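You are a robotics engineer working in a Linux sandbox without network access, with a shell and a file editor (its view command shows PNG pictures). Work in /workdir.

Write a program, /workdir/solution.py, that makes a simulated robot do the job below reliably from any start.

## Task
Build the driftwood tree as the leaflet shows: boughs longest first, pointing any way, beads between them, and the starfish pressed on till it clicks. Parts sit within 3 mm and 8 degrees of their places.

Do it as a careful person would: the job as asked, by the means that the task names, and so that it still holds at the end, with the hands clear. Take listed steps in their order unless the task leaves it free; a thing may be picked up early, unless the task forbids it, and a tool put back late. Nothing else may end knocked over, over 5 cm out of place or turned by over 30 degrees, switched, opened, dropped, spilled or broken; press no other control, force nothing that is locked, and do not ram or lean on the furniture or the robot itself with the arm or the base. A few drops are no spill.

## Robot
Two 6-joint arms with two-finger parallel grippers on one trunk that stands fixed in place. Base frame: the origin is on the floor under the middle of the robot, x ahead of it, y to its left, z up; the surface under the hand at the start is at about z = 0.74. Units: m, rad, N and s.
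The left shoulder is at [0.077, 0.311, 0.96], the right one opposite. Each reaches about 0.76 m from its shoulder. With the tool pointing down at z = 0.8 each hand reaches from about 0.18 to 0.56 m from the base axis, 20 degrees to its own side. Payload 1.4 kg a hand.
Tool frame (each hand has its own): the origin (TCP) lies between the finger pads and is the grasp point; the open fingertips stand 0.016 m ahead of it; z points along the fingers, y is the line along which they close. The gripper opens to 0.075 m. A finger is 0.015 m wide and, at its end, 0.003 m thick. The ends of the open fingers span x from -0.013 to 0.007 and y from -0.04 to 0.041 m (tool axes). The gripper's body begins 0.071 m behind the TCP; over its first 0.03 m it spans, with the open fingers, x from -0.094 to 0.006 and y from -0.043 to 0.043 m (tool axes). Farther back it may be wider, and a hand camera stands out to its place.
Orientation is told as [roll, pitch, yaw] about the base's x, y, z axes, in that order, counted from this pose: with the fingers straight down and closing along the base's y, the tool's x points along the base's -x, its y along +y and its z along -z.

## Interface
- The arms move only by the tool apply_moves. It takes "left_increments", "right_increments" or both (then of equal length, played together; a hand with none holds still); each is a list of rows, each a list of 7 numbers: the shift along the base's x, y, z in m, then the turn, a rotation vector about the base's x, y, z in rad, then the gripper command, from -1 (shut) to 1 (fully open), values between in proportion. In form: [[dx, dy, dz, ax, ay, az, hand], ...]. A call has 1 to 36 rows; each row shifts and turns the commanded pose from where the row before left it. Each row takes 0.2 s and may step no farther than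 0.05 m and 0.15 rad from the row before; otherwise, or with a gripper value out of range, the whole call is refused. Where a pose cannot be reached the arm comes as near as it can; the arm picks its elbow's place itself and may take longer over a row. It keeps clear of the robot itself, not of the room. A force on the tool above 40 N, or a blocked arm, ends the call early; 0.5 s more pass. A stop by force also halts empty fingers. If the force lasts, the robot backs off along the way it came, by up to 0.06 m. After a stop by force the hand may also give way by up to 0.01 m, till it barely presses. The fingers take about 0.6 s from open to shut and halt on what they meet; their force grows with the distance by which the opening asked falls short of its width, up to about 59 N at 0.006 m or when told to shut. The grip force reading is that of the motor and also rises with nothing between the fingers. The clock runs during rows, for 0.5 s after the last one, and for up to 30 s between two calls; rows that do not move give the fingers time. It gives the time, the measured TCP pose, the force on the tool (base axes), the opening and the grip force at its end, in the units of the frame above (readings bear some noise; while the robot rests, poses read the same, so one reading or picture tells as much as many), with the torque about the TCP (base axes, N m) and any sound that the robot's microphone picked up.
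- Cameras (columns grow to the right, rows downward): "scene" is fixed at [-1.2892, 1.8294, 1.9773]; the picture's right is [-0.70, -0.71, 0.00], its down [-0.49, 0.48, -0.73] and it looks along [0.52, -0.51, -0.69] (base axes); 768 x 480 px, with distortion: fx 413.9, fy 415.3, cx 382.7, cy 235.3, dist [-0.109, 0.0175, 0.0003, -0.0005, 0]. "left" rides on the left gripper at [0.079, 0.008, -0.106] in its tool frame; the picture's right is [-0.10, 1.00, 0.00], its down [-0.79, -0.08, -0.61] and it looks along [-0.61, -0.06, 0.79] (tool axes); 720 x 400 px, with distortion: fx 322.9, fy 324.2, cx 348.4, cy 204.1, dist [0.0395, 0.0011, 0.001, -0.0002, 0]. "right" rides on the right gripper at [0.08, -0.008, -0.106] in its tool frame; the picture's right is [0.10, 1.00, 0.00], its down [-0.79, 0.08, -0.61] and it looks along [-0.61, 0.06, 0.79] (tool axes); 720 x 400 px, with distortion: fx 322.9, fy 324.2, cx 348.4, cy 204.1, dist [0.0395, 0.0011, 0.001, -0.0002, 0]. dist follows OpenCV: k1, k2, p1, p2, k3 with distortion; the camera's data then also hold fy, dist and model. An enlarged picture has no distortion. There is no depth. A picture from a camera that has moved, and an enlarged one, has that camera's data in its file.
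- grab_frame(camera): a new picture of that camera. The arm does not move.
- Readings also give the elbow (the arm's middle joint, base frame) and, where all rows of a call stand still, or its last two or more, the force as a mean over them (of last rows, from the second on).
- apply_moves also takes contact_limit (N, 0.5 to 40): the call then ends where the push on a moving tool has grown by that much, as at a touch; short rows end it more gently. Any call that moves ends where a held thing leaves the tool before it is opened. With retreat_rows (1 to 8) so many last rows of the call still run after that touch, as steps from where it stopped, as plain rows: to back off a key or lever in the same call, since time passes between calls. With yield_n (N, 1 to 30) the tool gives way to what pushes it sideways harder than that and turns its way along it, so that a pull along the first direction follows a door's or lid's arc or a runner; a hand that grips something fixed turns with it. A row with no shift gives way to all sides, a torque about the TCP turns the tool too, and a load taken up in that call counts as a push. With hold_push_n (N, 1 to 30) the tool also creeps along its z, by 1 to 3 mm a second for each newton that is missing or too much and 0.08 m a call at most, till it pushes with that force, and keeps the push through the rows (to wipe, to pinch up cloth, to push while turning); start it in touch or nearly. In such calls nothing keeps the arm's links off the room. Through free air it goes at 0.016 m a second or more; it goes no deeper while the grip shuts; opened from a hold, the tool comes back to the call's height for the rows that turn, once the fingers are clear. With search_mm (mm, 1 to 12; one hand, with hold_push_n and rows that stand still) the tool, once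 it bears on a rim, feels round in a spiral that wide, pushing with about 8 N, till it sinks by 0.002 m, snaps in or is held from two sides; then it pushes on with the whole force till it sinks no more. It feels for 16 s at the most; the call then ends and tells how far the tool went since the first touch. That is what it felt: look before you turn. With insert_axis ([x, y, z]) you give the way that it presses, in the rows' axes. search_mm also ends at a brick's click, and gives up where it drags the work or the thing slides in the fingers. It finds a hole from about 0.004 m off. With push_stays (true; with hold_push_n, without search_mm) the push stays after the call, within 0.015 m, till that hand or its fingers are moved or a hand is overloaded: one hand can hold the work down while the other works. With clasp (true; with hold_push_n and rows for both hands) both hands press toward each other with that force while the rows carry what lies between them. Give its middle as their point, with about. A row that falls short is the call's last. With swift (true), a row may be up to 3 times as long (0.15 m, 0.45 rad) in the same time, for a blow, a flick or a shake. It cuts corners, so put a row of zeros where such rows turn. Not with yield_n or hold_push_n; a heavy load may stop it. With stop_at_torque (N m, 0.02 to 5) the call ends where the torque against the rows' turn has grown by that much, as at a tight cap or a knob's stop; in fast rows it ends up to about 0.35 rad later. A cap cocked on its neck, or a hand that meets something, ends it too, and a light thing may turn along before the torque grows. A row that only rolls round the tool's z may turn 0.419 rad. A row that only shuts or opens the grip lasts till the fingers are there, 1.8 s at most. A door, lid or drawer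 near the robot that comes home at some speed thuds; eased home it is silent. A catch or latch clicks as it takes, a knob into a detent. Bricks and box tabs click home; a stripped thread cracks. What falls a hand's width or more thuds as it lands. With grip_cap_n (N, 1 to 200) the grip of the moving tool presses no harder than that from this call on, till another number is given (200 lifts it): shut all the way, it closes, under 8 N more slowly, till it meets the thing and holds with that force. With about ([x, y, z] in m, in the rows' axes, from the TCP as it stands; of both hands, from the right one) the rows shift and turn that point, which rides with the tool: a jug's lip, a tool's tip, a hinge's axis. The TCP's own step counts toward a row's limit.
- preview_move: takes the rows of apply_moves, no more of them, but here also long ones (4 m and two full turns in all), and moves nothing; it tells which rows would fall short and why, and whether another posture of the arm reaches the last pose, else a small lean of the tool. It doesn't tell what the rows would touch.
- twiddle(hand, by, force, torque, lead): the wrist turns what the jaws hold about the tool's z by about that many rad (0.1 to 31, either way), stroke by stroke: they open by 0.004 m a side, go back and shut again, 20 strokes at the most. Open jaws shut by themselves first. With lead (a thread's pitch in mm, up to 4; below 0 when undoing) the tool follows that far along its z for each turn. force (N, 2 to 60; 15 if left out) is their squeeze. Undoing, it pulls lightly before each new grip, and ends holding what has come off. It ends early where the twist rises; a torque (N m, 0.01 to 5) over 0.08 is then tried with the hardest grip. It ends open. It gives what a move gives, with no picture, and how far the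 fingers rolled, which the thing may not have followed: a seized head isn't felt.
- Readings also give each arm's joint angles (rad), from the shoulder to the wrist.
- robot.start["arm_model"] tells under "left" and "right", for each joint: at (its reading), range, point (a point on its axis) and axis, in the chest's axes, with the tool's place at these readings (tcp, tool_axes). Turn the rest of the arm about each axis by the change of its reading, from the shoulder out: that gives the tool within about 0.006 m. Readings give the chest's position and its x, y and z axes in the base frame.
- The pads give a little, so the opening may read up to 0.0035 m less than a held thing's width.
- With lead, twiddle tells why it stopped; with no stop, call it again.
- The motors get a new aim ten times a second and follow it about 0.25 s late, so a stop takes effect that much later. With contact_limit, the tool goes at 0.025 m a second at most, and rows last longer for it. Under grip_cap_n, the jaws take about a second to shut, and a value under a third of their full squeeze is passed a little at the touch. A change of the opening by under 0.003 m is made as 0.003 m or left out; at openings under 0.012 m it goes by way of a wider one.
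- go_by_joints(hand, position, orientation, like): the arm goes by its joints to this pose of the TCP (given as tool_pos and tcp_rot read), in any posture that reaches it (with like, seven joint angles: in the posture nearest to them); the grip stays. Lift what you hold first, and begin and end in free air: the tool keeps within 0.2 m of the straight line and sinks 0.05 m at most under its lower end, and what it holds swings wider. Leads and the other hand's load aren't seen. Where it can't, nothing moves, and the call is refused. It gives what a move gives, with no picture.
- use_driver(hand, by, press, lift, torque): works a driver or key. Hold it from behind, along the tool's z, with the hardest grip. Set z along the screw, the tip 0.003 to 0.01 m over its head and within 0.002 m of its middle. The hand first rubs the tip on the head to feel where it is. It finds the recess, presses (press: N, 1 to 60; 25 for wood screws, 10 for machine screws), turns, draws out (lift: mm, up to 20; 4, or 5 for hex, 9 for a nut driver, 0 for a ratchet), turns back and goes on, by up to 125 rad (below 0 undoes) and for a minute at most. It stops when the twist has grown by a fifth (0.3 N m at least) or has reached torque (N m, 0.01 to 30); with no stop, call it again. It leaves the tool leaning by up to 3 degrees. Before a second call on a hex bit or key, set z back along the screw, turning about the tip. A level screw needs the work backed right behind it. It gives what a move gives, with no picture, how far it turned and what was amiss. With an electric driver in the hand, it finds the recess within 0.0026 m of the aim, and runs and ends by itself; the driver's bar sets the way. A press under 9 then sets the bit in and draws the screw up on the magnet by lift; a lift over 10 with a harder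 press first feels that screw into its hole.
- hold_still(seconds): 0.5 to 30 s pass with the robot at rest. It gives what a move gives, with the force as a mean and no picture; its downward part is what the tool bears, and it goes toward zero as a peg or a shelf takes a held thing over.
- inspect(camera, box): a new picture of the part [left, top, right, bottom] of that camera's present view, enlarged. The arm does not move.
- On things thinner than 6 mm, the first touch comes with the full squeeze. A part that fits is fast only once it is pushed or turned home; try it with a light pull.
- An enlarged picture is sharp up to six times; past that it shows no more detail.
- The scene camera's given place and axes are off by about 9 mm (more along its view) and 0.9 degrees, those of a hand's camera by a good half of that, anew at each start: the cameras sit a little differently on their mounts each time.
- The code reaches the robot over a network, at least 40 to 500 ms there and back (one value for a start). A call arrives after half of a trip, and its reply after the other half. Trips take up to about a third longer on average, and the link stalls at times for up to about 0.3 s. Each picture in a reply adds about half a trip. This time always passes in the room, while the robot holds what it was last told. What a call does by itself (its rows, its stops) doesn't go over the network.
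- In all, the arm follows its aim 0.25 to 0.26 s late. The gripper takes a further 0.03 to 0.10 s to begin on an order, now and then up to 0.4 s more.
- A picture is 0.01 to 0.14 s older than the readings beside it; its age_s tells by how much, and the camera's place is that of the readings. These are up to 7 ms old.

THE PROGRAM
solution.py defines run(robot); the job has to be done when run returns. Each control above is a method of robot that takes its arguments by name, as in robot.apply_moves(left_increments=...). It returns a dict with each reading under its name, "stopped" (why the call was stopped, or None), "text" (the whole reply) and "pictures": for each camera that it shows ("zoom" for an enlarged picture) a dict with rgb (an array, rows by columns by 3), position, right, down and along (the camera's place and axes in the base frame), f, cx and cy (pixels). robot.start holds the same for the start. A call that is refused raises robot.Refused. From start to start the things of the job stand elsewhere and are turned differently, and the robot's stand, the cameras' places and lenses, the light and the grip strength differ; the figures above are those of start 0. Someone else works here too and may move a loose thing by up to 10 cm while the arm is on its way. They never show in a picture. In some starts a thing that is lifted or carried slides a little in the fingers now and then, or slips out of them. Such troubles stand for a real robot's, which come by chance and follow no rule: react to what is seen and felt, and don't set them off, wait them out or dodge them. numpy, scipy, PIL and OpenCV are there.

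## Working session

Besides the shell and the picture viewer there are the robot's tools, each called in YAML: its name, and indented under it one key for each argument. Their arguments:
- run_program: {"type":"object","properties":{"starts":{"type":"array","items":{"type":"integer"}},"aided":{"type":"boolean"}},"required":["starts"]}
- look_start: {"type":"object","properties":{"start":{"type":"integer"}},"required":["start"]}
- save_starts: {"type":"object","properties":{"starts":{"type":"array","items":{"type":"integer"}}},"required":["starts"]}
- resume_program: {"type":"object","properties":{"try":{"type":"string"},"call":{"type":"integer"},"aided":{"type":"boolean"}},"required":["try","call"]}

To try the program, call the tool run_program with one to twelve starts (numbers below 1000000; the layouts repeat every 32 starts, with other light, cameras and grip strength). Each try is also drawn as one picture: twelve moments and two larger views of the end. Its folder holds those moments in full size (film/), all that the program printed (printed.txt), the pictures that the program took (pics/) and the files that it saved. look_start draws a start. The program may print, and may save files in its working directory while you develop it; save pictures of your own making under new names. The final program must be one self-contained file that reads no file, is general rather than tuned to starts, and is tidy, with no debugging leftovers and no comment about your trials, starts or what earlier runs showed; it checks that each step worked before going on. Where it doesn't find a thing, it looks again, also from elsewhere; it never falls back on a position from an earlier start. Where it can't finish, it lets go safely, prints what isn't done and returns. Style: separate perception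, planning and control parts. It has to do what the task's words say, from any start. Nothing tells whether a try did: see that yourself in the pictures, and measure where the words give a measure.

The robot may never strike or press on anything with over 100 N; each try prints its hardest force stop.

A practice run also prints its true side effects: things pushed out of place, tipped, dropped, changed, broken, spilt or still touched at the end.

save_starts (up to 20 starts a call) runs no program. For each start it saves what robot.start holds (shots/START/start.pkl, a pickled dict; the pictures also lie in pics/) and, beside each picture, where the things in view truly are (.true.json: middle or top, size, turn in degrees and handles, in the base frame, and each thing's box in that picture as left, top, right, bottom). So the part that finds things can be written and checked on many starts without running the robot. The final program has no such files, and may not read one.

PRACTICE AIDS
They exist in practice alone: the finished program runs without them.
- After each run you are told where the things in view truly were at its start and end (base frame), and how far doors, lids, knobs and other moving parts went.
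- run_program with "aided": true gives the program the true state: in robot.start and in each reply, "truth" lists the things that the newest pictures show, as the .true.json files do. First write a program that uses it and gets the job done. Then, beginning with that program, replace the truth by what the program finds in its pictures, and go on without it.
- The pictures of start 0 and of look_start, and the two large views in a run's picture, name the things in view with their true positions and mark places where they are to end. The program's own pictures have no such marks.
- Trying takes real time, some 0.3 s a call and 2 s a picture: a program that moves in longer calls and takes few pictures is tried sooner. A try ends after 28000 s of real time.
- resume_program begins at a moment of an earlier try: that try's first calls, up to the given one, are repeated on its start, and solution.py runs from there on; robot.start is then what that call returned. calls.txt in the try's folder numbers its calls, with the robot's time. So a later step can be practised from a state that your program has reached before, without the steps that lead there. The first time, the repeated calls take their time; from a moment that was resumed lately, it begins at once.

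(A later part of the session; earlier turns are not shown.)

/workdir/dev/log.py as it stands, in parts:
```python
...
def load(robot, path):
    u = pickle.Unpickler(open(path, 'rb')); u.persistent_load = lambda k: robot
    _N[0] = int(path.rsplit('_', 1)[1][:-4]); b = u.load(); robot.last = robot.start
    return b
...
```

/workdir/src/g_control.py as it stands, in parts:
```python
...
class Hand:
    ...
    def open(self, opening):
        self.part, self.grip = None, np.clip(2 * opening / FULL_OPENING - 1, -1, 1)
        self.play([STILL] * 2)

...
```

```bash
cd /workdir && cat src/f_moves.py src/g_control.py src/h_job.py
```

```text
# ======================================================================================
# Planning: grasps, and ways down the rod
# ======================================================================================

APPROACH = 0.06  # how far above its grasp a hand takes its last look
FLOOR_GAP = 0.0018
HOVER = 0.010  # the gap between a part and the rod's tip while they are lined up
ENTRY = 0.028  # how far a part goes down from there to be safely on the rod
STAR_SEAT = 0.018  # how deep the rod goes into the socket


@dataclass
class Plan:
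    arm: Arm
    grasp: Pose  # the tool's pose in the part's frame
    goal: Pose  # the part's pose on the rod or, if it has to be laid down first, on the table
    on_rod: bool


def approach_opening(part):
    return 0.056 if part.kind == "star" else 0.044


def star_grasp(part, pitch, sense=1):
    """The fingers stand in the two side notches; with sense 1 the socket is on the camera's side."""
    roll = np.arcsin(part.pose.R[2, 1])
    spare = roll - np.clip(roll, -18 * DEG, 18 * DEG)
    axes = turn([0, 0, spare]) @ turn([0, pitch * sense, 0]) @ np.array([[0, 0, -1], [0, -sense, 0], [-sense, 0, 0.0]])
    grasp = Pose.placing(np.array([-0.002, 0, FINGERTIP[2] - 0.007]), np.array([0, 0, -0.010]), axes)
    tips = (part.pose @ grasp) @ np.array([[x, y, FINGERTIP[2]] for x in (-0.006, 0.006) for y in (-0.028, 0.028)])
    return grasp.shifted(-axes[:, 2] * max(part.floor + FLOOR_GAP - tips[:, 2].min(), 0))


def grasps(part, arm):
    """The tool's poses in the part's frame, each with a cost."""
    if part.kind == "star":
        return ([(abs(pitch + 4) / 15, star_grasp(part, pitch * DEG)) for pitch in (0, -8, -16, 8, 16, 24)]
                + [(3 + abs(pitch) / 15, star_grasp(part, pitch * DEG, -1)) for pitch in (0, -12, 12, -24, 24)])
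    pitches = [(abs(pitch - 37) / 8, pitch * DEG) for pitch in (37, 41, 32, 26, 18, 8)]
    if part.kind == "bough":
        ways = [(offset / 0.025, heading, offset) for heading in (0, np.pi)
                for offset in (0.004, 0.02, 0.032, 0.043, 0.054, 0.064) if offset < part.length / 2 - 0.017]
    else:
        ahead = bearing(part.pose.p - arm.shoulder) - bearing(part.pose.R[:, 0])
        ways = [(abs(swing) / 30, ahead + swing * DEG, 0.001) for swing in range(-75, 76, 15)]
    return [(cost + more, Pose.placing(FINGERTIP, -level(heading) * offset + UP * (FLOOR_GAP - part.height), tool_axes(heading, pitch)))
            for cost, heading, offset in ways for more, pitch in pitches]


def is_free(shape, pose, blocks, margin=0.006):
    return (shape.arm.slack(pose) > 3 * DEG and clearance(shape.at(pose, shape.body), blocks) > margin
            and clearance(shape.at(pose, shape.fingers), blocks) > -0.0005)


def facing(tool):
    """The heading along which a hand looks."""
    return bearing(np.cross(tool.R[:, 1], UP))


def before_grasp(tool):
    return tool.shifted(UP * APPROACH - level(facing(tool)) * 0.015)


def can_reach(arm, part, pose, grasp, blocks):
    """Whether the hand can come down on this grasp of a part that lies at `pose`."""
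    shape, tool = Shape(arm, approach_opening(part) + 0.002), pose @ grasp
    return all(is_free(shape, each, blocks) for each in (tool, before_grasp(tool), tool.shifted(UP * 0.025)))


def free_fall(arm, part, grasp, goal, bench, blocks):
    """How far above its seat a part has to be let go, because the gripper's body comes down on the rod."""
    shape = Shape(arm, 2 * BEAD_RADIUS + 0.012)
    start = bench.tip[2] + 2 * HOVER + part.height - goal.p[2]
    lowest = np.inf
    for rise in np.linspace(start, 0, int(start / 0.006) + 2):
        if not is_free(shape, (goal @ grasp).shifted(UP * rise), blocks, 0.008):
            break
        lowest = rise
    return lowest


def seats(arm, part, grasp, bench):
    """The part's poses on the rod, the easiest first."""
    height = bench.tip[2] - STAR_SEAT if part.kind == "star" else bench.seat + 0.003
    ahead = bearing(bench.tip - arm.shoulder) - facing(grasp)
    return [Pose(bench.rod(height + part.height), turn(UP * (ahead + swing * DEG))) for swing in (0, -12, 12, -24, 24, -36, 36)]


def grasp_options(arms, part, bench):
    """The arms and grasps that might take a part, the easiest first."""
    options = []
    for arm in arms:
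        stretch = sum(np.linalg.norm((place - arm.shoulder)[:2]) for place in (part.pose.p, bench.tip))
        if np.linalg.norm((part.pose.p - arm.shoulder)[:2]) < 0.76:
            options += [(stretch / 0.1 + cost, arm, grasp) for cost, grasp in grasps(part, arm)]
    return [option[1:] for option in sorted(options, key=lambda option: option[0])]


def plan_mounting(arms, part, bench, blocks):
    """A plan by which one hand takes the part as it lies and leaves it on the rod."""
    fall = max(bench.tip[2] - 0.08 - bench.seat, 0) if part.kind in BEAD_COLOURS else 0.0
    for arm, grasp in grasp_options(arms, part, bench):
        if (part.kind != "star" or grasp.R[2, 0] < 0) and can_reach(arm, part, part.pose, grasp, blocks):
            for goal in seats(arm, part, grasp, bench):
                if free_fall(arm, part, grasp, goal, bench, blocks) <= fall:
                    return Plan(arm, grasp, goal, True)
    return None


def resting_places(part, bench, blocks):
    """The part as it would lie at free places on the bare table before the stand, or where another part has lain."""
    turns = [0.0] if part.kind in BEAD_COLOURS else np.array([0, -1, 1, -2, 2, -3, 3, -4, 4, -5, 5, 6]) * 30 * DEG
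    spots = [(np.array([bench.tip[0] - back, bench.tip[1] + aside, TABLE_Z]), heading, True)
             for heading in turns for back in (0.155, 0.19) for aside in (-0.07, -0.14, 0.0, 0.07, -0.21, 0.14)]
    spots += [(place, heading + flip, False) for place, heading in bench.vacated for flip in (0, np.pi) if part.kind != "star"]
    for place, heading, bare in spots:
        pose = lying_star(place + UP * 0.0105, heading, 14 * DEG) if part.kind == "star" else Pose(place + UP * part.height, turn(UP * heading))
        laid = Part(part.kind, pose, place[2], part.length)
        balls = laid.balls()
        balls = np.column_stack([(pose @ balls[:, :3])[:, :2], np.full(len(balls), BOARD_Z + 0.03), balls[:, 3]])
        back, aside = (bench.tip - balls[:, :3])[:, :2].T
        on_table = np.all((back < 0.235) & ((back > 0.125) | (abs(aside) < 0.08)))
        if (on_table or not bare) and clearance(balls, [each + [0, 0, 0, 0, 0, 0, 0.03 * (each[6] > TABLE_Z)] for each in blocks]) > 0.018:
            yield laid


def can_lay(arm, part, grasp, laid, blocks):
    return can_reach(arm, part, laid.pose.shifted(UP * 0.004), grasp, blocks)


def plan_relay(arms, part, bench, blocks):
    """A plan by which a hand lays the part down so that it can then be taken to the rod."""
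    takers = list(itertools.islice((option for option in grasp_options(arms, part, bench)
                                    if can_reach(option[0], part, part.pose, option[1], blocks)), 24))
    for laid in resting_places(part, bench, blocks):
        taker = next(((arm, grasp) for arm, grasp in takers if can_lay(arm, part, grasp, laid, blocks)), None)
        if taker and plan_mounting(arms, laid, bench, blocks):
            return Plan(*taker, laid.pose, False)
    return None


# ======================================================================================
# Control
# ======================================================================================

GENTLE, BRISK = 0.002, 0.007  # by how much one row's step may differ from the step before
STILL = np.zeros(6)


def eased(poses, pace):
    """Poses along the same way, one for each row, whose steps grow and shrink smoothly."""
    shifts = [b.p - a.p for a, b in zip(poses, poses[1:])]
    spins = [turn_between(a.R, b.R) for a, b in zip(poses, poses[1:])]
    ends = np.cumsum([0] + [max(np.linalg.norm(shift), 0.25 * np.linalg.norm(spin), 1e-6) for shift, spin in zip(shifts, spins)])
    count = int(np.pi * max(np.sqrt(ends[-1] / 2 / pace), ends[-1] / 0.07)) + 1
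    stations = np.interp(ends[-1] * (1 - np.cos(np.arange(1, count + 1) * np.pi / count)) / 2, ends, np.arange(len(ends)))
    pieces = np.minimum(stations.astype(int), len(shifts) - 1)
    return [Pose(poses[i].p + shifts[i] * share, turn(spins[i] * share) @ poses[i].R) for i, share in zip(pieces, stations - pieces)]


class Hand:
    """Moves one arm, works its fingers and takes its camera's pictures. Poses are true poses."""

    def __init__(self, robot, side):
        self.robot, self.side = robot, side
        self.arm = Arm(robot.start, side)
        self.grip = 1.0
        self.part = None
        self.held = None  # the pose of that part in the tool's frame
        self._note(robot.start)

    def _note(self, reply):
        self.reply, self.reading = reply, read_pose(reply, self.side)
        self.joints = np.array(reply[self.side + "_joint angles"])[Arm.JOINTS]
        self.opening = reply[self.side + "_gripper_width"]
        self.force = np.array(reply[self.side + "_contact_force"])

    @property
    def pose(self):
        return self.arm.true_pose(self.reading, self.joints)

    @property
    def shape(self):
        if self.part is None:
            return Shape(self.arm, self.opening)
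        balls = self.part.balls()
        return Shape(self.arm, self.opening, [np.column_stack([self.held @ balls[:, :3], balls[:, 3]])])

    @property
    def emptied(self):
        """Whether the fingers have lost the part that they had."""
        return self.part is not None and self.opening < 0.006

    def play(self, steps, **options):
        """Plays shifts and turns. Tells whether they ran to their end."""
        for first in range(0, len(steps), 36):
            rows = [[*map(float, step), float(self.grip)] for step in steps[first:first + 36]]
            self._note(self.robot.apply_moves(**{self.side + "_increments": rows}, **options))
            if self.emptied:
                raise Setback(f"the {self.part.kind} has slipped out of the {self.side} hand")
            if self.reply["stopped"]:
                return False
        return True

    def follow(self, *legs, pace=GENTLE, **options):
        """Goes through the poses of each leg, and comes softly to rest at its end."""
        start = self.pose
        here, steps = self.arm.reading_at(start), []
        for leg in legs:
            for pose in eased([start, *leg], pace):
                for there in here.way_to(self.arm.reading_at(pose), 0.048, 0.145):
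                    steps.append(np.r_[there.p - here.p, turn_between(here.R, there.R)])
                    here = there
            start = leg[-1]
        return self.play(steps + [STILL], **options)

    def move(self, goal, **options):
        return self.follow([goal], **options)

    def arrive(self, goal, tolerance, tries=4):
        """Moves to `goal`, and takes up what the soft joints have left of the way."""
        for _ in range(tries):
            if np.linalg.norm(goal.p - self.pose.p) < tolerance and np.linalg.norm(turn_between(self.pose.R, goal.R)) < 1.2 * DEG:
                return
            if not self.move(goal):
                raise Setback(f"the {self.side} hand was stopped: {self.reply['stopped']}")

    def open(self, opening):
        self.part, self.grip = None, np.clip(2 * opening / FULL_OPENING - 1, -1, 1)
        self.play([STILL] * 2)

    def close_on(self, part, force):
        self.grip = -1.0
        self.play([STILL] * 2, grip_cap_n=force)
        self.part, self.held = part, self.pose.inverse() @ part.pose

    def look(self, points=None):
        """A picture that takes in these points, or all that the camera sees."""
        low, high = np.zeros(2), self.arm.frame_size
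        if points is not None:
            local = (self.pose @ self.arm.mount).local(points)
            pixels = local[:, :2] / np.maximum(local[:, 2:], 0.02) * self.arm.lens[0] + self.arm.lens[1:]
            low = np.clip(pixels.min(0), 0, self.arm.frame_size - [120, 66])
            high = np.clip(pixels.max(0), low + [120, 66], self.arm.frame_size)
        reply = self.robot.inspect(camera=self.side, box=[int(edge) for edge in (*low, *high)])
        view = View(reply["pictures"]["zoom"], self.arm, self.joints, self.opening)
        self.reading = view.reading
        return view


# ======================================================================================
# The job
# ======================================================================================

def outward(side):
    return 1 if side == "left" else -1


class Builder:
    def __init__(self, robot):
        self.robot = robot
        self.hands = {side: Hand(robot, side) for side in SIDES}
        self.bench = None

    def other(self, hand):
        return self.hands["left" if hand.side == "right" else "right"]

    # ---- getting about ----

    def go(self, hand, goal, without=None):
        """Takes a hand through free air; the other one makes room if it has to."""
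        other = self.other(hand)
        for parked in (False, True):
            blocks = other.shape.blocks(other.pose, 0.02)
            if parked or clearance(hand.shape.at(goal), blocks) > 0.03:
                legs = plan_route(hand.shape, hand.pose, goal, blocks + self.bench.blocks(without, 0.02))
                if legs:
                    if not hand.follow(*legs, pace=BRISK / 2 if hand.load else BRISK):
                        raise Setback(f"the {hand.side} arm was stopped: {hand.reply['stopped']}")
                    return
            if not parked and np.linalg.norm(other.pose.p - rest_pose(other.side).p) > 0.02:
                self.park(other)
        raise Setback(f"the {hand.side} hand has no free way")

    def park(self, hand):
        blocks = self.other(hand).shape.blocks(self.other(hand).pose, 0.02) + self.bench.blocks(rod_margin=0.02)
        legs = plan_route(hand.shape, hand.pose, rest_pose(hand.side), blocks)
        if not legs or not hand.follow(*legs, pace=BRISK):
            raise Setback(f"the {hand.side} hand cannot make room")

    def look_at(self, hand, target, half, heading, elevation, distance):
        pose = viewpoint(hand.arm, target, heading, elevation, distance, self.bench.blocks(rod_margin=0.02))
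        if pose is None:
            return None
        self.go(hand, pose)
        return hand.look(corners(target, half))

    # ---- the first survey ----

    def survey(self):
        """Looks over the table with both hands, and learns the arms' errors from what they see."""
        calibration, overviews = Calibration([hand.arm for hand in self.hands.values()]), []
        for hand in self.hands.values():
            sense, views = outward(hand.side), []
            for x, y, z, heading, pitch in ((0.25, 0.33, 1.02, 22, 6), (0.25, 0.22, 1.02, 0, 4), (0.28, 0.25, 1.05, -28, 14),
                                            (0.31, 0.3, 1.05, -4, 24), (0.27, 0.38, 1.03, 5, 12)):
                goal = Pose(np.array([x, sense * y, z]), tool_axes(sense * heading * DEG, pitch * DEG))
                hand.follow(joint_way(hand.arm, hand.pose, goal), pace=BRISK)
                views.append(hand.look())
            calibration.fit_mount(hand.arm, views)
            for view in views:
                calibration.add(view)
            overviews += views
        stone = find_stone(overviews)
        if stone is None:
            raise Setback("the stand is not to be seen")
        self.bench = Bench(np.array([*stone[:2], ROD_TOP]))
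        for hand in self.hands.values():
            self.survey_side(hand, calibration, overviews)
        calibration.fit(calibration.arms, ((0.014, 0.06), (0.006, 0.0)))
        if len(calibration.rod_tips) < 2:
            raise Setback("the rod is not to be seen")
        self.bench.tip = crossing(calibration.rod_tips)
        for view, marks in sorted(calibration.marks.items(), key=lambda item: -item[0].f):
            self.bench.note(view, marks)
        self.bench.parts = [part for part in self.bench.parts if not part.certain or part.floor in (TABLE_Z, BOARD_Z)]
        self.views = list(calibration.marks)

    def survey_side(self, hand, calibration, overviews):
        sense, stand = outward(hand.side), self.bench.tip
        places = [mark.place() for view in overviews for mark in calibration.marks[view] if sense * (mark.place() - stand)[1] > 0]
        middle = np.median(places, 0) if places else np.array([stand[0], stand[1] + sense * 0.22, BOARD_Z])
        for x, y, heading, elevation, distance in ((-0.05, 0, 0, 70, 0.29), (0.03, 0.04, -25, 52, 0.27), (0.06, 0, 0, 50, 0.24),
                                                   (0.03, -0.03, 28, 50, 0.27), (-0.02, 0, 0, 30, 0.22), (-0.07, -0.1, -35, 50, 0.27)):
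            view = self.look_at(hand, middle + [x, sense * y, 0], [0.12, 0.16, 0.005], sense * heading * DEG, elevation * DEG, distance)
            if view:
                calibration.add(view)
        calibration.fit([hand.arm], ((0.014, 0.06), (0.008, 0.02)))
        stand = find_stone([view for view in calibration.marks if view.arm is hand.arm])
        stand = self.bench.tip if stand is None else np.array([*stand[:2], ROD_TOP])
        for heading, elevation, distance in ((-40, 28, 0.22), (-75, 22, 0.24)):
            view = self.look_at(hand, stand - UP * 0.02, [0.04, 0.04, 0.04], sense * heading * DEG, elevation * DEG, distance)
            sight = view and RodSight(view, stand, ROD_TOP - 0.055, ROD_TOP - 0.015, 0.035)
            if sight and sight.found:
                calibration.rod_tips.append(sight.tip(0.015))
        calibration.fit([hand.arm], ((0.008, 0.0),))
        self.park(hand)

    # ---- taking a part ----

    def sight(self, part, view):
        """Updates a part from a close view. If that does not show it, it is no longer there."""
        marks = find_marks(view, part.pose.p, (0.14, 0.14)) if view else []
        if part not in self.bench.note(view, marks):
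            self.bench.parts.remove(part)
            raise Setback(f"the {part.kind} is not where it was")

    def take(self, hand, part, grasp):
        heading, half = facing(part.pose @ grasp), part.length / 2 + 0.03 if part.kind == "bough" else 0.06
        hand.set_opening(approach_opening(part))
        part.marks = []
        self.sight(part, self.look_at(hand, part.pose.p, [half, half, 0.005], heading, 58 * DEG, 0.2))
        self.go(hand, before_grasp(part.pose @ grasp))
        self.sight(part, hand.look(corners(part.pose.p, [0.04, 0.04, 0.005])))
        tool = part.pose @ grasp
        hand.move(tool.shifted(UP * 0.02))
        hand.settle(tool.shifted(UP * 0.02), 0.0015)
        hand.move(tool)
        hand.settle(tool, 0.001, 2)
        hand.set_opening(0.0, grip_cap_n=60 if part.kind == "bough" else 20)
        held = hand.pose.inverse() @ part.pose
        hand.load = [np.column_stack([held @ part.balls()[:, :3], part.balls()[:, 3]])]
        hand.move(tool.shifted(UP * APPROACH))
        return held

    # ---- on the rod ----

    def watch(self, hand, part, swing):
        """Brings the other hand's camera to where it looks up at the held part and the rod's tip."""
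        watcher = self.other(hand)
        blocks = self.bench.blocks(part, 0.02) + hand.shape.blocks(hand.pose, 0.04)
        pose = viewpoint(watcher.arm, self.bench.tip, facing(hand.pose) - outward(watcher.side) * swing, -22 * DEG, 0.26, blocks)
        if pose is None:
            raise Setback("the other hand cannot watch the rod")
        self.go(watcher, pose, without=part)

    def gauge(self, eye, hand, part, held):
        """One camera's measure of how far the held part's hole is beside the rod: a direction and the offset along it."""
        tip, pose = self.bench.tip, hand.pose @ held
        hull = pose @ corners(-UP * part.height / 2, [part.length / 2 if part.kind == "bough" else 0.013, 0.017, 0.009])
        low = max(tip[2] - (0.12 if eye is hand and part.kind == "bough" else 0.05), self.bench.seat + 0.003)
        view = eye.look(np.vstack([corners(pose.p, [0.02, 0.02, 0.02]), corners(self.bench.rod(low), [0.02, 0.02, 0])]))
        rod = RodSight(view, tip, low, tip[2] - ROD_CONE, 0.012, view.own_hand() + [hull] * (eye is hand))
        guess = pose.p if eye is hand else pose @ (-UP * part.height)
        if eye is hand and part.kind != "bough":
            pixel, contrast = view.project(guess), 1.0
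        else:
            pixel, contrast = find_slanted_hole(view, guess, 0.012)
        hole = view.on_plane(pixel, rod.point(guess[2]), rod.sight)
        _V[-1]['dots']=[(pixel,(0,0,255)),(view.project(rod.point(tip[2])),(255,0,0))]
        L('  mis',eye.side,'rod %.2f off %.1f lean %.1f'%(rod.score,rod.offset*1e3,rod.lean/DEG),'hole %.2f e %.1f z %.1f'%(contrast,(hole - rod.point(hole[2])) @ rod.right*1e3,(hole[2]-guess[2])*1e3))
        return [(rod.right, (hole - rod.point(hole[2])) @ rod.right)] if rod.found and contrast > 0.12 else []

    def line_up(self, hand, part, held):
        """Moves the held part till its hole is over the rod's tip."""
        watcher, height = self.other(hand), hand.pose.p[2]
        self.watch(hand, part, 100 * DEG)
        for _ in range(4):
            measures = self.gauge(hand, hand, part, held) + self.gauge(watcher, hand, part, held)
            offset = solve_offset(measures)
            L('offset',offset*1e3); tr()
            goal = Pose(np.append((hand.pose.p - offset)[:2], height), hand.pose.R)
            if np.linalg.norm(offset) < 0.0012:
                return goal
            hand.move(goal)
            hand.settle(goal, 0.0006, 3)
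        raise Setback("the hole cannot be lined up with the rod")

    def thread(self, hand, part, held, goal):
        bench, grasp = self.bench, held.inverse()
        hover = Pose(bench.rod(bench.tip[2] + HOVER + part.height), goal.R) @ grasp
        self.go(hand, hover.shifted(UP * HOVER), without=part)
        hand.move(hover)
        hand.settle(hover, 0.0015)
        start = self.line_up(hand, part, held)
        if not hand.move(start.shifted(-UP * ENTRY), contact_limit=6, pace=GENTLE / 2):
            raise Setback("the part does not go on the rod")
        L('entry',(hand.pose.p-start.p)*1e3)
        self.park(self.other(hand))
        fall = free_fall(hand.arm, part, grasp, goal, bench)
        end = Pose(np.append(start.p[:2], (goal @ grasp).p[2] + fall), start.R)
        if end.p[2] < hand.pose.p[2] - 0.002:
            ok=hand.move(end, contact_limit=8)
            L('down',ok,fall,(hand.pose.p-end.p)*1e3)
        hand.set_opening(approach_opening(part))
        hand.load = []
        hand.move(hand.pose.shifted(UP * 0.015 - level(facing(start)) * 0.04))
        part.pose = goal
        bench.parts.remove(part)
        bench.tree.append(part)
```

```bash
cd /workdir && cat dev/log.py dev/e9.py dev/ld.py dev/v.py dev/p1.py dev/build.sh; ls runs
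```

```text
# ---- development tail ----
import pickle, sys, time, traceback
np.set_printoptions(linewidth=220, suppress=True, precision=4)
_V = []; _LOG = open('log.txt', 'w'); _N = [0]; _T0 = time.process_time()
def L(*a): print('[%d]' % _N[0], *a, file=_LOG, flush=True)
def _who(k=2):
    f = sys._getframe(k); o = []
    while f and len(o) < 5:
        if f.f_code.co_name not in ('<listcomp>', '<genexpr>', '<lambda>'): o.append(f.f_code.co_name)
        f = f.f_back
    return o
class _Rec:
    def __init__(s, r): s.r = r; s.start = r.start; s.Refused = r.Refused; s.last = None
    def __getattr__(s, n):
        def f(**kw):
            r = getattr(s.r, n)(**kw); _N[0] += 1; s.last = r
            if n == 'apply_moves':
                k = 'left' if 'left_increments' in kw else 'right'; rows = np.array(kw[k + '_increments'])
                odd = [l[:170] for l in r['text'].split('\n') if not l.startswith(('stops so far', 'clock', 'left_', 'right_', 'chest', 'left joints', 'right joints', 'truth')) and l.strip()]
                L(' mv', k[0], len(rows), '/'.join(w for w in _who() if w not in ('play', 'follow', 'move'))[:40], 'd', (rows[:, :3].sum(0) * 1e3).round(1), 'p', r[k + '_tool_pos'], 'F', r[k + '_contact_force'], 'w', r[k + '_gripper_width'], r[k + '_gripper_force'], *odd)
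            return r
        return f
_look = Hand.look
def _lk(self, points=None):
    v = _look(self, points); r = self.robot.last; v.n = len(_V)
    _V.append(dict(side=self.side, who=_who(), call=_N[0], pic={a: b for a, b in r['pictures']['zoom'].items() if a != 'rgb'}, joints=v.joints, opening=v.opening, errors=self.arm.errors.copy(), arm=self.arm, truth=r.get('truth'), points=points))
    L(' pic', v.n, self.side[0], '/'.join(_who()[:3]))
    return v
Hand.look = _lk
import types
_m = types.ModuleType('sol'); sys.modules['sol'] = _m
for _k, _v in list(globals().items()):
    if isinstance(_v, type) and _v.__module__ == Pose.__module__ and _v is not Pose: _v.__module__ = 'sol'; setattr(_m, _k, _v)
Pose.__module__ = 'sol'; _m.Pose = Pose
class _P(pickle.Pickler):
    def persistent_id(s, o): return 'robot' if isinstance(o, _Rec) else None
def save(b):
    v = b.views; b.views = v[-12:]
    with open('state_%d.pkl' % _N[0], 'wb') as f: _P(f).dump(b)
    b.views = v; L('saved', _N[0])
def load(robot, path):
    u = pickle.Unpickler(open(path, 'rb')); u.persistent_load = lambda k: robot
    _N[0] = int(path.rsplit('_', 1)[1][:-4]); b = u.load(); robot.last = robot.start
    return b
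def inventory(b):
    L('tip', b.bench.tip)
    for p in b.bench.parts: L('  ', p.kind, p.pose.p, '%.0f' % (bearing(p.pose.R[:, 0]) / DEG), 'floor %.4f' % p.floor, len(p.marks), '%.3f' % p.length, (np.array(p.reaches) * 2e3).round())
_run = globals().get('run')
def run(robot):
    rec = _Rec(robot); extra = {}
    try: (globals().get('dev_run') or _run)(rec)
    except Exception: L(traceback.format_exc()); print(traceback.format_exc()[-700:])
    st = dict(robot.start); st['pictures'] = {k: {a: (b if a != 'rgb' else np.zeros(b.shape[:2] + (0,))) for a, b in v.items()} for k, v in st.get('pictures', {}).items()}
    pickle.dump(dict(start=st, views=_V), open('log.pkl', 'wb')); L('cpu', time.process_time() - _T0)
def tr():
    T = _V[-1]['truth'] or []
    L('   truth', *[(t['name'].split()[-1], t['centre'], t['yaw'], t['tilt']) for t in T if t['centre'][2] > 0.765 and (t['centre'][2] >= max(u['centre'][2] for u in T if 'stand' not in u['name']) or 'stand' in t['name'] and t['tilt'])])

def dev_run(robot):
    b=load(robot,'/workdir/runs/012_start0/state_54.pkl'); bench=b.bench; arms=[h.arm for h in b.hands.values()]
    for i in range(15):
        C=[bench.sort_boughs()[BOUGH_LENGTHS[i//2]]] if i%2==0 else sorted([p for p in bench.parts if p.kind==BEAD_COLOURS[i//2]],key=lambda p:-p.pose.p[1])
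        part=C[0]; pl=plan_mounting(arms,part,bench,0 if i%2==0 else max(.905-bench.seat,0)); h=b.hands[pl.arm.side]; w=b.other(h); L('plan',part.kind,h.side,pl.grasp.p,pl.goal.p)
        held=b.take(h,part,pl.grasp); b.thread(h,part,held,pl.goal)
        b.look_at(h,bench.rod(bench.seat+.01),[.03,.03,.035],facing(h.pose),28*DEG,0.22); tr()
        if i in (3,14): save(b)
import pickle,glob,sys,os
sys.path.insert(0,'/workdir/dev')
for _f in sorted(glob.glob('/workdir/src/*.py')): exec(compile(open(_f).read(),_f,'exec'))
from mont import mont
np.set_printoptions(linewidth=200,suppress=True,precision=4)
STARTS=[0,2,3,4,5,6,9,11,14,16,17,19]
def load(s):
    run=f'/workdir/runs/009_start{s}'; d=pickle.load(open(run+'/log.pkl','rb')); files=sorted(glob.glob(run+'/pics/*zoom.png'))
    arms={k:Arm(d['start'],k) for k in SIDES}; V=[]
    for f,v in zip(files,d['views']):
        w=View(dict(v['pic'],rgb=cv2.imread(f)[...,::-1].copy()),arms[v['side']],v['joints'],v['opening']); w.tag=v['tag']; w.side=v['side']; w.truth=v['truth']; w.box=v['box']; w.other=v['other']; V.append(w)
    return d,arms,V
def bgr(v): return np.ascontiguousarray(v.rgb[...,::-1])
def loadgt(s):
    d,arms,V=load(s); G=pickle.load(open('/workdir/dev/gtcal.pkl','rb'))
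    for k in SIDES: arms[k].errors=np.r_[G[s,k],np.zeros(len(arms[k].errors)-12)]
    for v in V: v.update()
    return d,arms,V
def runload(run,final=True):
    run=run if '/' in run else '/workdir/runs/'+run
    d=pickle.load(open(run+'/log.pkl','rb')); files=sorted(glob.glob(run+'/pics/*zoom.png'),key=lambda f:int(os.path.basename(f).split('_')[0]))[-len(d['views']):]
    arms={k:Arm(d['start'],k) for k in SIDES}; V=[]
    for v in d['views']:
        if final and len(v['errors'])==len(Arm.ERROR_SPREAD): arms[v['side']].errors=v['errors'].copy()
    for i,(f,v) in enumerate(zip(files,d['views'])):
        w=View(dict(v['pic'],rgb=cv2.imread(f)[...,::-1].copy()),arms[v['side']],v['joints'],v['opening']); w.n=i
        for k in('who','side','truth','call','points'): setattr(w,k,v[k])
        V.append(w)
    return d,arms,V
def dot(im,p,c=(0,0,255),r=3,t=None):
    q=tuple(int(round(x)) for x in np.clip(p,-1e4,1e4)); cv2.circle(im,q,r,c,1)
    if t: cv2.putText(im,str(t),(q[0]+6,q[1]-4),0,.45,c,1)

import types
_m = types.ModuleType('sol'); sys.modules['sol'] = _m
for _k, _v in list(globals().items()):
    if isinstance(_v, type): setattr(_m, _k, _v)
def views(run):
    """views of a run, with the errors as they were at the end"""
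    run=run if '/' in run else '/workdir/runs/'+run
    d=pickle.load(open(run+'/log.pkl','rb')); files=sorted(glob.glob(run+'/pics/*zoom.png'),key=lambda f:int(os.path.basename(f).split('_')[0]))[-len(d['views']):]; V=[]
    for i,(f,v) in enumerate(zip(files,d['views'])):
        w=View(dict(v['pic'],rgb=cv2.imread(f)[...,::-1].copy()),v['arm'],v['joints'],v['opening']); w.n=i
        for k in v:
            if k not in ('pic','arm','joints','opening'): setattr(w,k,v[k])
        V.append(w)
    return V
def state(path):
    u = pickle.Unpickler(open(path if path[0]=='/' else '/workdir/runs/'+path, 'rb')); u.persistent_load = lambda k: None
    return u.load()
exec(open('/workdir/dev/ld.py').read())
V=views(sys.argv[1]); cols=int(sys.argv[2]); sc=float(sys.argv[3]); I=eval(sys.argv[4]) if len(sys.argv)>4 else range(len(V)); ims=[]
for i in I:
    im=bgr(V[i]).copy()
    for p,c in getattr(V[i],'dots',[]): dot(im,p,c,4)
    cv2.putText(im,'%d %s %s'%(i,V[i].side[0],V[i].who[0]),(5,20),0,.7,(0,0,255),2); ims.append(im)
mont(ims,cols,'/workdir/pics/a.png',sc)
exec(open('/workdir/dev/ld.py').read())
import time
LAY=pickle.load(open('/workdir/dev/lay.pkl','rb'))
def lay(s):
    st=pickle.load(open(f'/workdir/shots/{s}/start.pkl','rb')); arms=[Arm(st,k) for k in SIDES]; P=[]
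    for t in LAY[s]:
        c=np.array(t['centre']); k=t['name']
        if 'star' in k:
            hd=(t['yaw']-90)*DEG; fl=.748 if c[2]>.7535 else .74; p=lying_star(c+[0,0,.003],hd,(t['tilt']-90)*DEG); P.append(Part('star',Pose(p.p,p.R@turn([0,0,(10 if t['tilt']>100 else 17)*DEG])),fl))
        elif 'bough' in k: P.append(Part('bough',Pose(c+[0,0,.007],turn([0,0,t['yaw']*DEG])),length=t['size'][0]))
        else: P.append(Part(k.split()[0],Pose(c+[0,0,.006],np.eye(3))))
    B=sorted([p for p in P if p.kind=='bough'],key=lambda p:-p.length); m=(B[-1].pose.p+B[-2].pose.p)/2
    b=Bench(np.array([m[0]-.093,m[1],ROD_TOP])); b.parts=P
    return arms,b,B
if __name__=='__main__':
  for s in eval(sys.argv[1]):
    arms,b,B=lay(s); o=[]; t0=time.time()
    for i in range(16):
        C=[B[i//2]] if i%2==0 else [p for p in b.parts if p.kind==(BEAD_COLOURS+('star',))[i//2]]
        for part in sorted(C,key=lambda p:-p.pose.p[1]):
            pl=plan_mounting(arms,part,b,b.blocks(part))
            if pl: break
        if not pl:
            t1=time.time(); pl=plan_relay(arms,part,b,b.blocks(part))
            if pl:
                o.append('(%s %s %.0f %.0fs)'%(pl.arm.side[0],(pl.goal.p-b.tip)[:2].round(2),bearing(pl.goal.R[:,2 if part.kind=='star' else 0])/DEG,time.time()-t1)); part.pose=pl.goal; part.floor=TABLE_Z; pl=plan_mounting(arms,part,b,b.blocks(part))
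        b.parts.remove(part)
        if pl:
            th=np.arccos(-(pl.goal@pl.grasp).R[2,2])/DEG
            o.append('%s%.0f'%(pl.arm.side[0].upper(),th)); part.pose=pl.goal
        else: o.append('--'); part.pose=Pose(b.rod(b.seat+part.height),np.eye(3))
        b.tree.append(part)
    print(s,b.tip[:2].round(2),*o[12:],'--' in o,'%.0fs'%(time.time()-t0))
#!/bin/bash
# build.sh [dev files...]: src + dev files -> solution.py
cd /workdir; cat src/*.py "$@" > solution.py; python3 -m py_compile solution.py && wc -l solution.py
002_start1
003_start0
004_start0
005_start0
006_start0
006_start2
006_start6
007_start0
008_start0
009_start0
009_start11
009_start14
009_start16
009_start17
009_start19
009_start2
009_start3
009_start4
009_start5
009_start6
009_start9
010_start0
011_start11
011_start14
011_start16
011_start17
011_start2
011_start3
011_start5
011_start6
011_start9
012_start0
013_start0
014_start0
015_start0
016_start0
017_start0
```

View /workdir/start0/pics/000_scene.png

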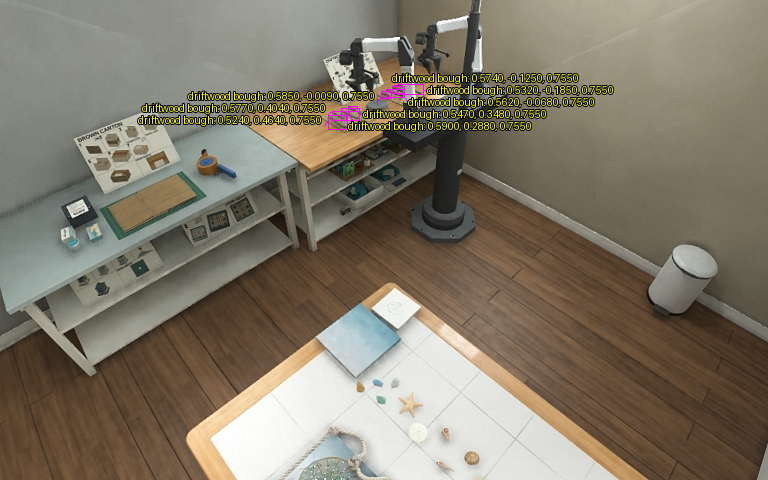

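```bash
cd /workdir && grep -v " pic " runs/015_start0/log.txt | cut -c1-190 | head -90; python3 - <<'E'
import pickle
L=pickle.load(open('dev/lay.pkl','rb'))
for s in L:
    for t in L[s]:
        if 'star' in t['name']: print(s,t['centre'],t['yaw'],t['tilt'],t['size'])
E
```

```text
[54] plan bough right [-0.064  -0.      0.0038] [0.503  0.1552 0.781 ]
[55]  mv r 2 set_opening/take/dev_run/run d [0. 0. 0.] p [0.266, -0.3762, 1.0299] F [1.4, -0.8, 0.5] w 0.0439 0.1
[56]  mv r 20 go/look_at/take d [ 259.   195.5 -194.7] p [0.5245, -0.1825, 0.8379] F [0.0, -0.5, 0.9] w 0.0439 0.1
[58]  mv r 11 go/take/dev_run d [-70.2 -10.3 -17.7] p [0.454, -0.1916, 0.8155] F [0.2, 0.6, 0.0] w 0.0439 0.1
[60]  mv r 11 take/dev_run d [ 16.2   0.1 -36. ] p [0.469, -0.1911, 0.7823] F [-1.0, -0.3, 0.3] w 0.0439 0.0
[61]  mv r 4 settle/take d [ 0.1 -0.6 -2. ] p [0.4701, -0.1922, 0.7808] F [-0.2, -0.6, 0.2] w 0.0439 0.2
[62]  mv r 9 take/dev_run d [ -1.    0.5 -20.4] p [0.4706, -0.1909, 0.7617] F [-0.3, 0.6, 0.4] w 0.0439 0.1
[63]  mv r 4 settle/take d [-1.5 -0.8 -1.2] p [0.4689, -0.1916, 0.7594] F [-0.7, -0.2, 1.0] w 0.0439 0.1
[64]  mv r 3 settle/take d [ 0.2 -0.1  1.1] p [0.4691, -0.192, 0.7593] F [0.7, 0.4, 0.2] w 0.0439 0.0
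[65]  mv r 2 set_opening/take/dev_run/run d [0. 0. 0.] p [0.4691, -0.192, 0.7593] F [-0.2, -0.1, 1.3] w 0.0223 59.1
[66]  mv r 14 take/dev_run d [ 0.1  0.3 60.8] p [0.4648, -0.1937, 0.815] F [0.5, 0.4, -0.8] w 0.0223 58.7
[66] moved [-0.0122  1.2157  0.    ] floor 0.748 0.7610108503840742 held [-46.3436   0.2419  44.2146] [-45.7771   0.      44.844 ]
[66] way 24 0.0
[67]  mv r 35 go/dev_run/run d [  0.3 291.9 211.5] p [0.4684, 0.0975, 1.0317] F [-1.0, -0.6, -0.6] w 0.0223 58.7
[68]  mv r 9 dev_run/run d [ -3.    1.  -25.5] p [0.4657, 0.0986, 1.003] F [0.1, -0.9, -1.1] w 0.0223 58.9
[69]  mv r 4 settle/dev_run d [-0.3 -0.1  3.3] p [0.4656, 0.0986, 1.0085] F [-1.1, -0.7, -0.4] w 0.0223 59.6
[70]  mv r 4 settle/dev_run d [-0.2 -0.1 -2.2] p [0.4653, 0.0996, 1.0022] F [1.4, 0.6, 0.5] w 0.0223 58.9
[71]  mv r 5 settle/dev_run d [ 0.1 -1.1  4.1] p [0.4648, 0.0978, 1.0057] F [-0.1, 0.1, -0.7] w 0.0223 59.3
[72]  mv r 3 settle/dev_run d [0.5 0.7 0.6] p [0.4652, 0.0982, 1.009] F [0.2, 0.2, 0.1] w 0.0223 58.6
[73]  mv l 17 go/post_watcher/dev_run d [ 168.1 -126.5   52.8] p [0.4502, 0.2603, 1.0822] F [-1.0, -0.1, -0.9] w 0.075 0.0
[74]   mis right rod 0.54 off 0.9 lean 0.0 hole 0.48 e -1.6 z -0.5
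[75]   mis left rod 0.54 off -0.2 lean -0.3 hole 0.71 e -1.0 z -3.4
[75] offset [-0.0466  2.2714  0.    ]
[75]    truth ('bough', [0.508, 0.148, 1.002], 45.0, 0)
[76]  mv r 5 dev_run/run d [ 0.  -2.2 -3.5] p [0.4655, 0.0958, 1.0031] F [-3.5, -3.3, -1.9] w 0.0223 59.2
[77]  mv r 4 settle/dev_run d [-1.2  0.5  3.1] p [0.4631, 0.0981, 1.0093] F [2.7, 2.6, 0.9] w 0.0223 59.2
[78]  mv r 5 settle/dev_run d [ 1.2 -1.8 -3.1] p [0.4646, 0.096, 1.0039] F [-0.1, 0.2, 0.7] w 0.0223 58.6
[79]  mv r 4 settle/dev_run d [-0.3  0.3  2.3] p [0.4648, 0.0964, 1.0054] F [0.7, 0.8, 0.1] w 0.0223 58.7
[80]  mv r 4 settle/dev_run d [-0.4 -0.1  0.8] p [0.4643, 0.0964, 1.0074] F [4.0, 2.8, 1.0] w 0.0223 59.1
[81]   mis right rod 0.53 off 1.1 lean 0.0 hole 0.48 e -0.3 z -1.6
[82]   mis left rod 0.55 off -0.2 lean -0.6 hole 0.69 e 0.0 z -4.0
[82] offset [-0.1926  0.281   0.    ]
[82]    truth ('bough', [0.507, 0.146, 0.999], 45.0, 1)
[83]  mv r 14 dev_run/run d [  0.4  -0.1 -29.6] p [0.464, 0.0959, 0.9761] F [1.0, 0.6, -0.3] w 0.0223 59.6
[83] entry True [  0.1303  -0.2287 -29.8958]
[85]    truth ('bough', [0.507, 0.145, 0.968], 45.0, 1) ('stand', [0.508, 0.145, 0.862], -90.0, 0)
[86]  mv r 24 dev_run/run/<module> d [   0.9    0.1 -198.1] p [0.4651, 0.096, 0.7857] F [-1.3, 0.4, 0.1] w 0.0223 59.6
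[86] down True [ 1.1167 -0.2226  7.077 ]
[88]    truth ('bough', [0.508, 0.146, 0.779], 45.0, 0) ('stand', [0.508, 0.145, 0.862], -90.0, 0)
[89]  mv r 2 set_opening/dev_run/run/<module> d [0. 0. 0.] p [0.4654, 0.0965, 0.7853] F [0.7, 0.7, -0.2] w 0.0444 0.1
[90]  mv r 13 dev_run/run d [-28.7 -28.1  29.6] p [0.4366, 0.0683, 0.8094] F [-0.3, 0.8, 0.0] w 0.0444 0.1
[92]    truth ('bough', [0.508, 0.146, 0.777], 45.0, 0) ('stand', [0.508, 0.145, 0.862], -90.0, 0)
[92] saved 92
[92] plan teal left [-0.0055 -0.0019  0.0062] [0.503  0.1552 0.793 ]
[93]  mv l 2 set_opening/take/dev_run/run d [0. 0. 0.] p [0.451, 0.2592, 1.0824] F [1.1, -0.4, -0.4] w 0.0439 0.0
[94]  mv l 19 go/look_at/take d [ -30.3  144.3 -240.7] p [0.4211, 0.402, 0.8437] F [0.7, -0.8, 0.5] w 0.0439 0.1
[96]  mv l 11 go/take/dev_run d [ -7.    7.7 -13.4] p [0.4135, 0.41, 0.8271] F [0.8, -0.8, -0.5] w 0.0439 0.1
[98]  mv l 11 take/dev_run d [ 15.4   4.1 -36.7] p [0.4285, 0.4144, 0.7922] F [0.4, -0.3, -0.1] w 0.0439 0.0
[99]  mv l 4 settle/take d [ 0.1 -0.6 -1.8] p [0.4287, 0.4142, 0.7903] F [-0.2, 0.6, 0.4] w 0.0439 0.0
[100]  mv l 9 take/dev_run d [ -0.1  -0.4 -19.9] p [0.4303, 0.4144, 0.7714] F [0.9, 0.2, 0.1] w 0.0439 0.1
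[101]  mv l 4 settle/take d [-1.7 -0.6 -1. ] p [0.4302, 0.4141, 0.7713] F [0.9, 0.4, 1.0] w 0.0439 0.1
[102]  mv l 4 settle/take d [-1.6 -0.3 -0.9] p [0.4301, 0.4144, 0.7712] F [0.5, 0.0, 0.8] w 0.0439 0.0
[103]  mv l 2 set_opening/take/dev_run/run d [0. 0. 0.] p [0.4301, 0.4145, 0.7712] F [-1.3, -0.5, 1.7] w 0.0221 16.7
[104]  mv l 14 take/dev_run d [-1.5 -0.7 59.1] p [0.4219, 0.4114, 0.8234] F [-0.4, 0.3, -0.5] w 0.0221 16.5
[104] moved [0.8235 0.1131 0.    ] floor 0.748 0.7596078826235373 held [ 0.8722 -0.2166  8.0174] [-0.9371 -0.      8.4557]
[104] way 23 0.0
[105]  mv l 35 go/dev_run/run d [  85.4 -271.   212.1] p [0.5089, 0.1421, 1.0388] F [-0.8, 0.0, -0.8] w 0.0221 16.4
[106]  mv l 9 dev_run/run d [ -1.6  -1.8 -23.2] p [0.5074, 0.1398, 1.0136] F [-1.0, 1.0, -0.8] w 0.0221 16.6
[107]  mv l 4 settle/dev_run d [-0.1  0.6  2. ] p [0.5078, 0.1401, 1.015] F [-0.6, 0.2, -0.8] w 0.0221 16.5
[108]  mv r 25 go/post_watcher/dev_run d [ 44.  -78.3 262.2] p [0.4802, -0.0093, 1.0742] F [0.1, 0.6, 0.5] w 0.0444 0.0
[109]   mis left rod 0.45 off -0.5 lean 0.0 hole 1.00 e 0.5 z 0.2
[110]   mis right rod 0.63 off 0.3 lean 0.0 hole 1.00 e 0.2 z -0.0
[110] offset [ 0.1058 -0.6211  0.    ]
[110]    truth ('bough', [0.508, 0.146, 0.777], 45.0, 0) ('bead', [0.509, 0.143, 0.996], -131.0, 1) ('stand', [0.508, 0.145, 0.862], -90.0, 0)
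[111]  mv l 13 dev_run/run d [ -0.1   0.6 -27.4] p [0.5077, 0.1415, 0.9895] F [0.2, -0.6, 0.9] w 0.0221 16.5
[111] entry True [  0.454    0.7424 -26.191 ]
[113]    truth ('bough', [0.508, 0.146, 0.777], 45.0, 0) ('bead', [0.508, 0.144, 0.97], -131.0, 1) ('stand', [0.508, 0.145, 0.862], -90.0, 0)
[114]  mv l 25 dev_run/run/<module> d [  -6.2    1.6 -183. ] p [0.5146, 0.1429, 0.9678] F [-2.6, 0.3, 0.8] w 0.0221 16.6 stopped in row 12 (left hand): the force on the tool changed by as mu
[114] down False [ 14.0685   0.0174 161.4749]
[116]    truth ('bough', [0.511, 0.146, 0.78], 45.0, 4) ('bead', [0.522, 0.145, 0.947], -130.0, 4) ('stand', [0.516, 0.145, 0.865], -90.0, 4)
[117]  mv l 2 set_opening/dev_run/run/<module> d [0. 0. 0.] p [0.5144, 0.1423, 0.9679] F [-0.4, -0.3, 0.1] w 0.0439 0.1 heard: thud
[118]  mv l 13 dev_run/run d [-37.6  13.3  30.2] p [0.4789, 0.1552, 0.9972] F [0.4, -0.2, 0.1] w 0.0439 0.1
[120]    truth ('bough', [0.508, 0.145, 0.777], 46.0, 0) ('bead', [0.508, 0.145, 0.79], -110.0, 0) ('stand', [0.508, 0.145, 0.862], -90.0, 0)
[120] saved 120
[120] plan bough left [-0.0398 -0.      0.0042] [0.503  0.1552 0.807 ]
[121]  mv l 2 set_opening/take/dev_run/run d [0. 0. 0.] p [0.4788, 0.1552, 0.9971] F [0.0, -0.7, 0.4] w 0.0439 0.1
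[122]  mv l 24 go/look_at/take d [  32.   310.  -154.3] p [0.5099, 0.4653, 0.8443] F [-1.0, -0.1, -0.8] w 0.0439 0.0
[124]  mv l 11 go/take/dev_run d [-35.9  11.7 -15.6] p [0.4731, 0.477, 0.8245] F [0.8, 0.2, 0.2] w 0.0439 0.1
[126]  mv l 11 take/dev_run d [ 16.3  -1.4 -35.8] p [0.4881, 0.4762, 0.7928] F [-0.1, -0.1, 0.7] w 0.0439 0.1
[127]  mv l 5 settle/take d [ 0.8 -0.9 -3.9] p [0.4897, 0.4762, 0.7885] F [-0.2, -0.6, 0.5] w 0.0439 0.0
[128]  mv l 8 take/dev_run d [ -0.8  -1.  -19.5] p [0.49, 0.4752, 0.7713] F [-0.1, 0.0, 0.2] w 0.0439 0.0
[129]  mv l 4 settle/take d [-1.2  0.1 -2.4] p [0.4905, 0.4756, 0.7709] F [0.3, -0.3, 1.4] w 0.0439 0.1
[130]  mv l 4 settle/take d [-1.7 -0.3 -1.9] p [0.4907, 0.4759, 0.7711] F [-1.3, -0.4, 4.4] w 0.0439 0.1
[131]  mv l 2 set_opening/take/dev_run/run d [0. 0. 0.] p [0.491, 0.4757, 0.771] F [-1.2, -0.1, 2.5] w 0.0216 59.0
[132]  mv l 13 take/dev_run d [-2.1 -0.4 57.9] p [0.4825, 0.4722, 0.8175] F [0.1, -0.2, -0.9] w 0.0216 58.6
[132] moved [ 1.3942 -0.5437  0.    ] floor 0.748 0.7628859864384814 held [-26.2061  -0.757   27.7906] [-29.2944   0.      27.3202]
[132] way 22 0.0
[133]  mv l 36 go/dev_run/run d [  -6.5 -320.   219.6] p [0.4762, 0.1538, 1.0397] F [-0.4, 0.3, -0.8] w 0.0216 58.9
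[134]  mv l 9 dev_run/run d [ -0.2  -1.6 -22.5] p [0.4781, 0.1519, 1.0183] F [1.2, -0.9, 0.1] w 0.0216 58.7
[135]  mv l 4 settle/dev_run d [-2.1  0.2 -1.1] p [0.4765, 0.1523, 1.015] F [1.4, 0.0, 0.0] w 0.0216 59.3
0 [0.43, -0.014, 0.756] -100.0 105 [0.065, 0.024, 0.071]
1 [0.39, -0.091, 0.756] 174.0 104 [0.065, 0.024, 0.071]
2 [0.433, -0.137, 0.756] -172.0 104 [0.065, 0.024, 0.071]
3 [0.357, 0.01, 0.748] -165.0 104 [0.065, 0.024, 0.071]
4 [0.364, -0.046, 0.751] 98.0 92 [0.065, 0.024, 0.071]
5 [0.429, -0.081, 0.748] 98.0 104 [0.065, 0.024, 0.071]
6 [0.383, -0.03, 0.751] 22.0 91 [0.065, 0.024, 0.071]
7 [0.466, -0.123, 0.756] 169.0 104 [0.065, 0.024, 0.071]
8 [0.446, -0.106, 0.756] 109.0 104 [0.065, 0.024, 0.071]
9 [0.331, 0.064, 0.748] -52.0 104 [0.065, 0.024, 0.071]
10 [0.431, -0.029, 0.756] 25.0 104 [0.065, 0.024, 0.071]
11 [0.378, 0.073, 0.753] -161.0 114 [0.065, 0.024, 0.071]
12 [0.408, -0.064, 0.756] -3.0 104 [0.065, 0.024, 0.071]
13 [0.414, -0.088, 0.756] -61.0 104 [0.065, 0.024, 0.071]
14 [0.327, 0.051, 0.755] -135.0 108 [0.065, 0.024, 0.071]
15 [0.461, -0.057, 0.756] 91.0 104 [0.065, 0.024, 0.071]
16 [0.399, -0.036, 0.752] 50.0 89 [0.065, 0.024, 0.071]
17 [0.451, -0.088, 0.752] 15.0 90 [0.065, 0.024, 0.071]
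18 [0.409, -0.1, 0.751] 87.0 93 [0.065, 0.024, 0.071]
19 [0.474, -0.035, 0.754] -30.0 87 [0.065, 0.024, 0.071]
```

```bash
cd /workdir && cat dev/t15.py; cat dev/mont.py; cat runs/016_start0/log.txt | tail -12 | cut -c1-260
```

```text
__name__='x'; exec(open('/workdir/dev/t12.py').read())
import time
ims=[]; FIT={}
for run in RUNS:
    d,arms,V,T,cal=loadcal(run); t=[t for t in T if 'star' in t['name']][0]
    b=min([t for t in T if 'bead' in t['name']],key=lambda b:np.linalg.norm(np.array(b['centre'])-t['centre'])); P=np.array([crossing(g,.76) for g in cal.groups if g[0].kind==b['name'].split()[0]])
    off=P[np.linalg.norm(P-b['centre'],axis=1).argmin()]-b['centre']; p=np.array(t['centre'])+off*[1,1,0]
    t0=time.time(); H=[(h,v) for v in V if v.f<1000 for h in star_hints(v,np.array([.46,.05]),(.26,.6))[:3]]
    good=[h[0] for h,v in H if np.linalg.norm((h[1]-p)[:2])<.02]; bad=[h[0] for h,v in H if np.linalg.norm((h[1]-p)[:2])>=.02]
    h=max([h for h,v in H if np.linalg.norm((h[1]-p)[:2])<.02],key=lambda h:h[0]); t1=time.time()
    W=sorted([v for v in V if v.side=='right' and v.f<1000 and Sheet.flat(v,p,(.04,.04),.005).seen.mean()>.9],key=lambda v:v.grain(p))[:3]
    F=StarFit(W); pose,sc=F.from_hint(h[1],h[2]); FIT[run]=(pose,[v.n for v in W])
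    print(run[4:],np.sort(good)[::-1][:4].round(2),np.sort(bad)[::-1][:3].round(2),'sc %.2f'%sc,'tilt %.0f/%d roll %.0f yaw %.0f/%.0f'%(np.arccos(pose.R[2,2])/DEG,t['tilt'],np.arcsin(pose.R[2,1])/DEG,wrap(bearing(pose.R[:,2])+np.pi/2)/DEG,t['yaw']),((pose@np.array([0,0,-.0015])-p)*1e3).round(1),'%.1f %.1f s'%(t1-t0,time.time()-t1))
    for v in W[:2]:
        c=v.project(pose.p); k=.05*v.f/np.linalg.norm(pose.p-v.camera.p); M=np.array([[150/k,0,150-c[0]*150/k],[0,150/k,150-c[1]*150/k]]); im=cv2.warpAffine(bgr(v),M,(300,300),flags=cv2.INTER_CUBIC)
        for q in v.project(pose@F._edges(pose.local(v.camera.p))[0]): dot(im,M@np.r_[q,1],(255,0,0),1)
        ims.append(im)
mont(ims,6,'/workdir/pics/a.png',1); pickle.dump(FIT,open('/workdir/dev/starfit.pkl','wb'))
import sys,cv2,numpy as np
def mont(ims,cols,out,scale=1.0):
    ims=[cv2.imread(i) if isinstance(i,str) else i for i in ims]
    h=max(i.shape[0] for i in ims); w=max(i.shape[1] for i in ims); rows=-(-len(ims)//cols)
    o=np.zeros((rows*h,cols*w,3),np.uint8)
    for k,i in enumerate(ims): o[k//cols*h:k//cols*h+i.shape[0],k%cols*w:k%cols*w+i.shape[1]]=i if i.ndim==3 else i[...,None]
    if scale!=1: o=cv2.resize(o,None,fx=scale,fy=scale,interpolation=cv2.INTER_AREA)
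    cv2.imwrite(out,o)
if __name__=='__main__': mont(sys.argv[3:],int(sys.argv[1]),'/workdir/pics/a.png',float(sys.argv[2]))
                                  ~~~~~~~~^^^^^^^^^^^^^^^^^^^^^
  File "solution.py", line 1418, in thread
    start = self.line_up(hand, part, held)
  File "solution.py", line 1403, in line_up
    offset = solve_offset(measures)
  File "solution.py", line 286, in solve_offset
    offset = np.linalg.solve(directions.T @ directions + 0.01 * np.eye(2), directions.T @ [value for _, value in measures])
    r = gufunc(a, b, signature=signature)
ValueError: solve: Input operand 1 does not have enough dimensions (has 0, gufunc core with signature (m,m),(m,n)->(m,n) requires 2)

[72] cpu 1.056387269
```

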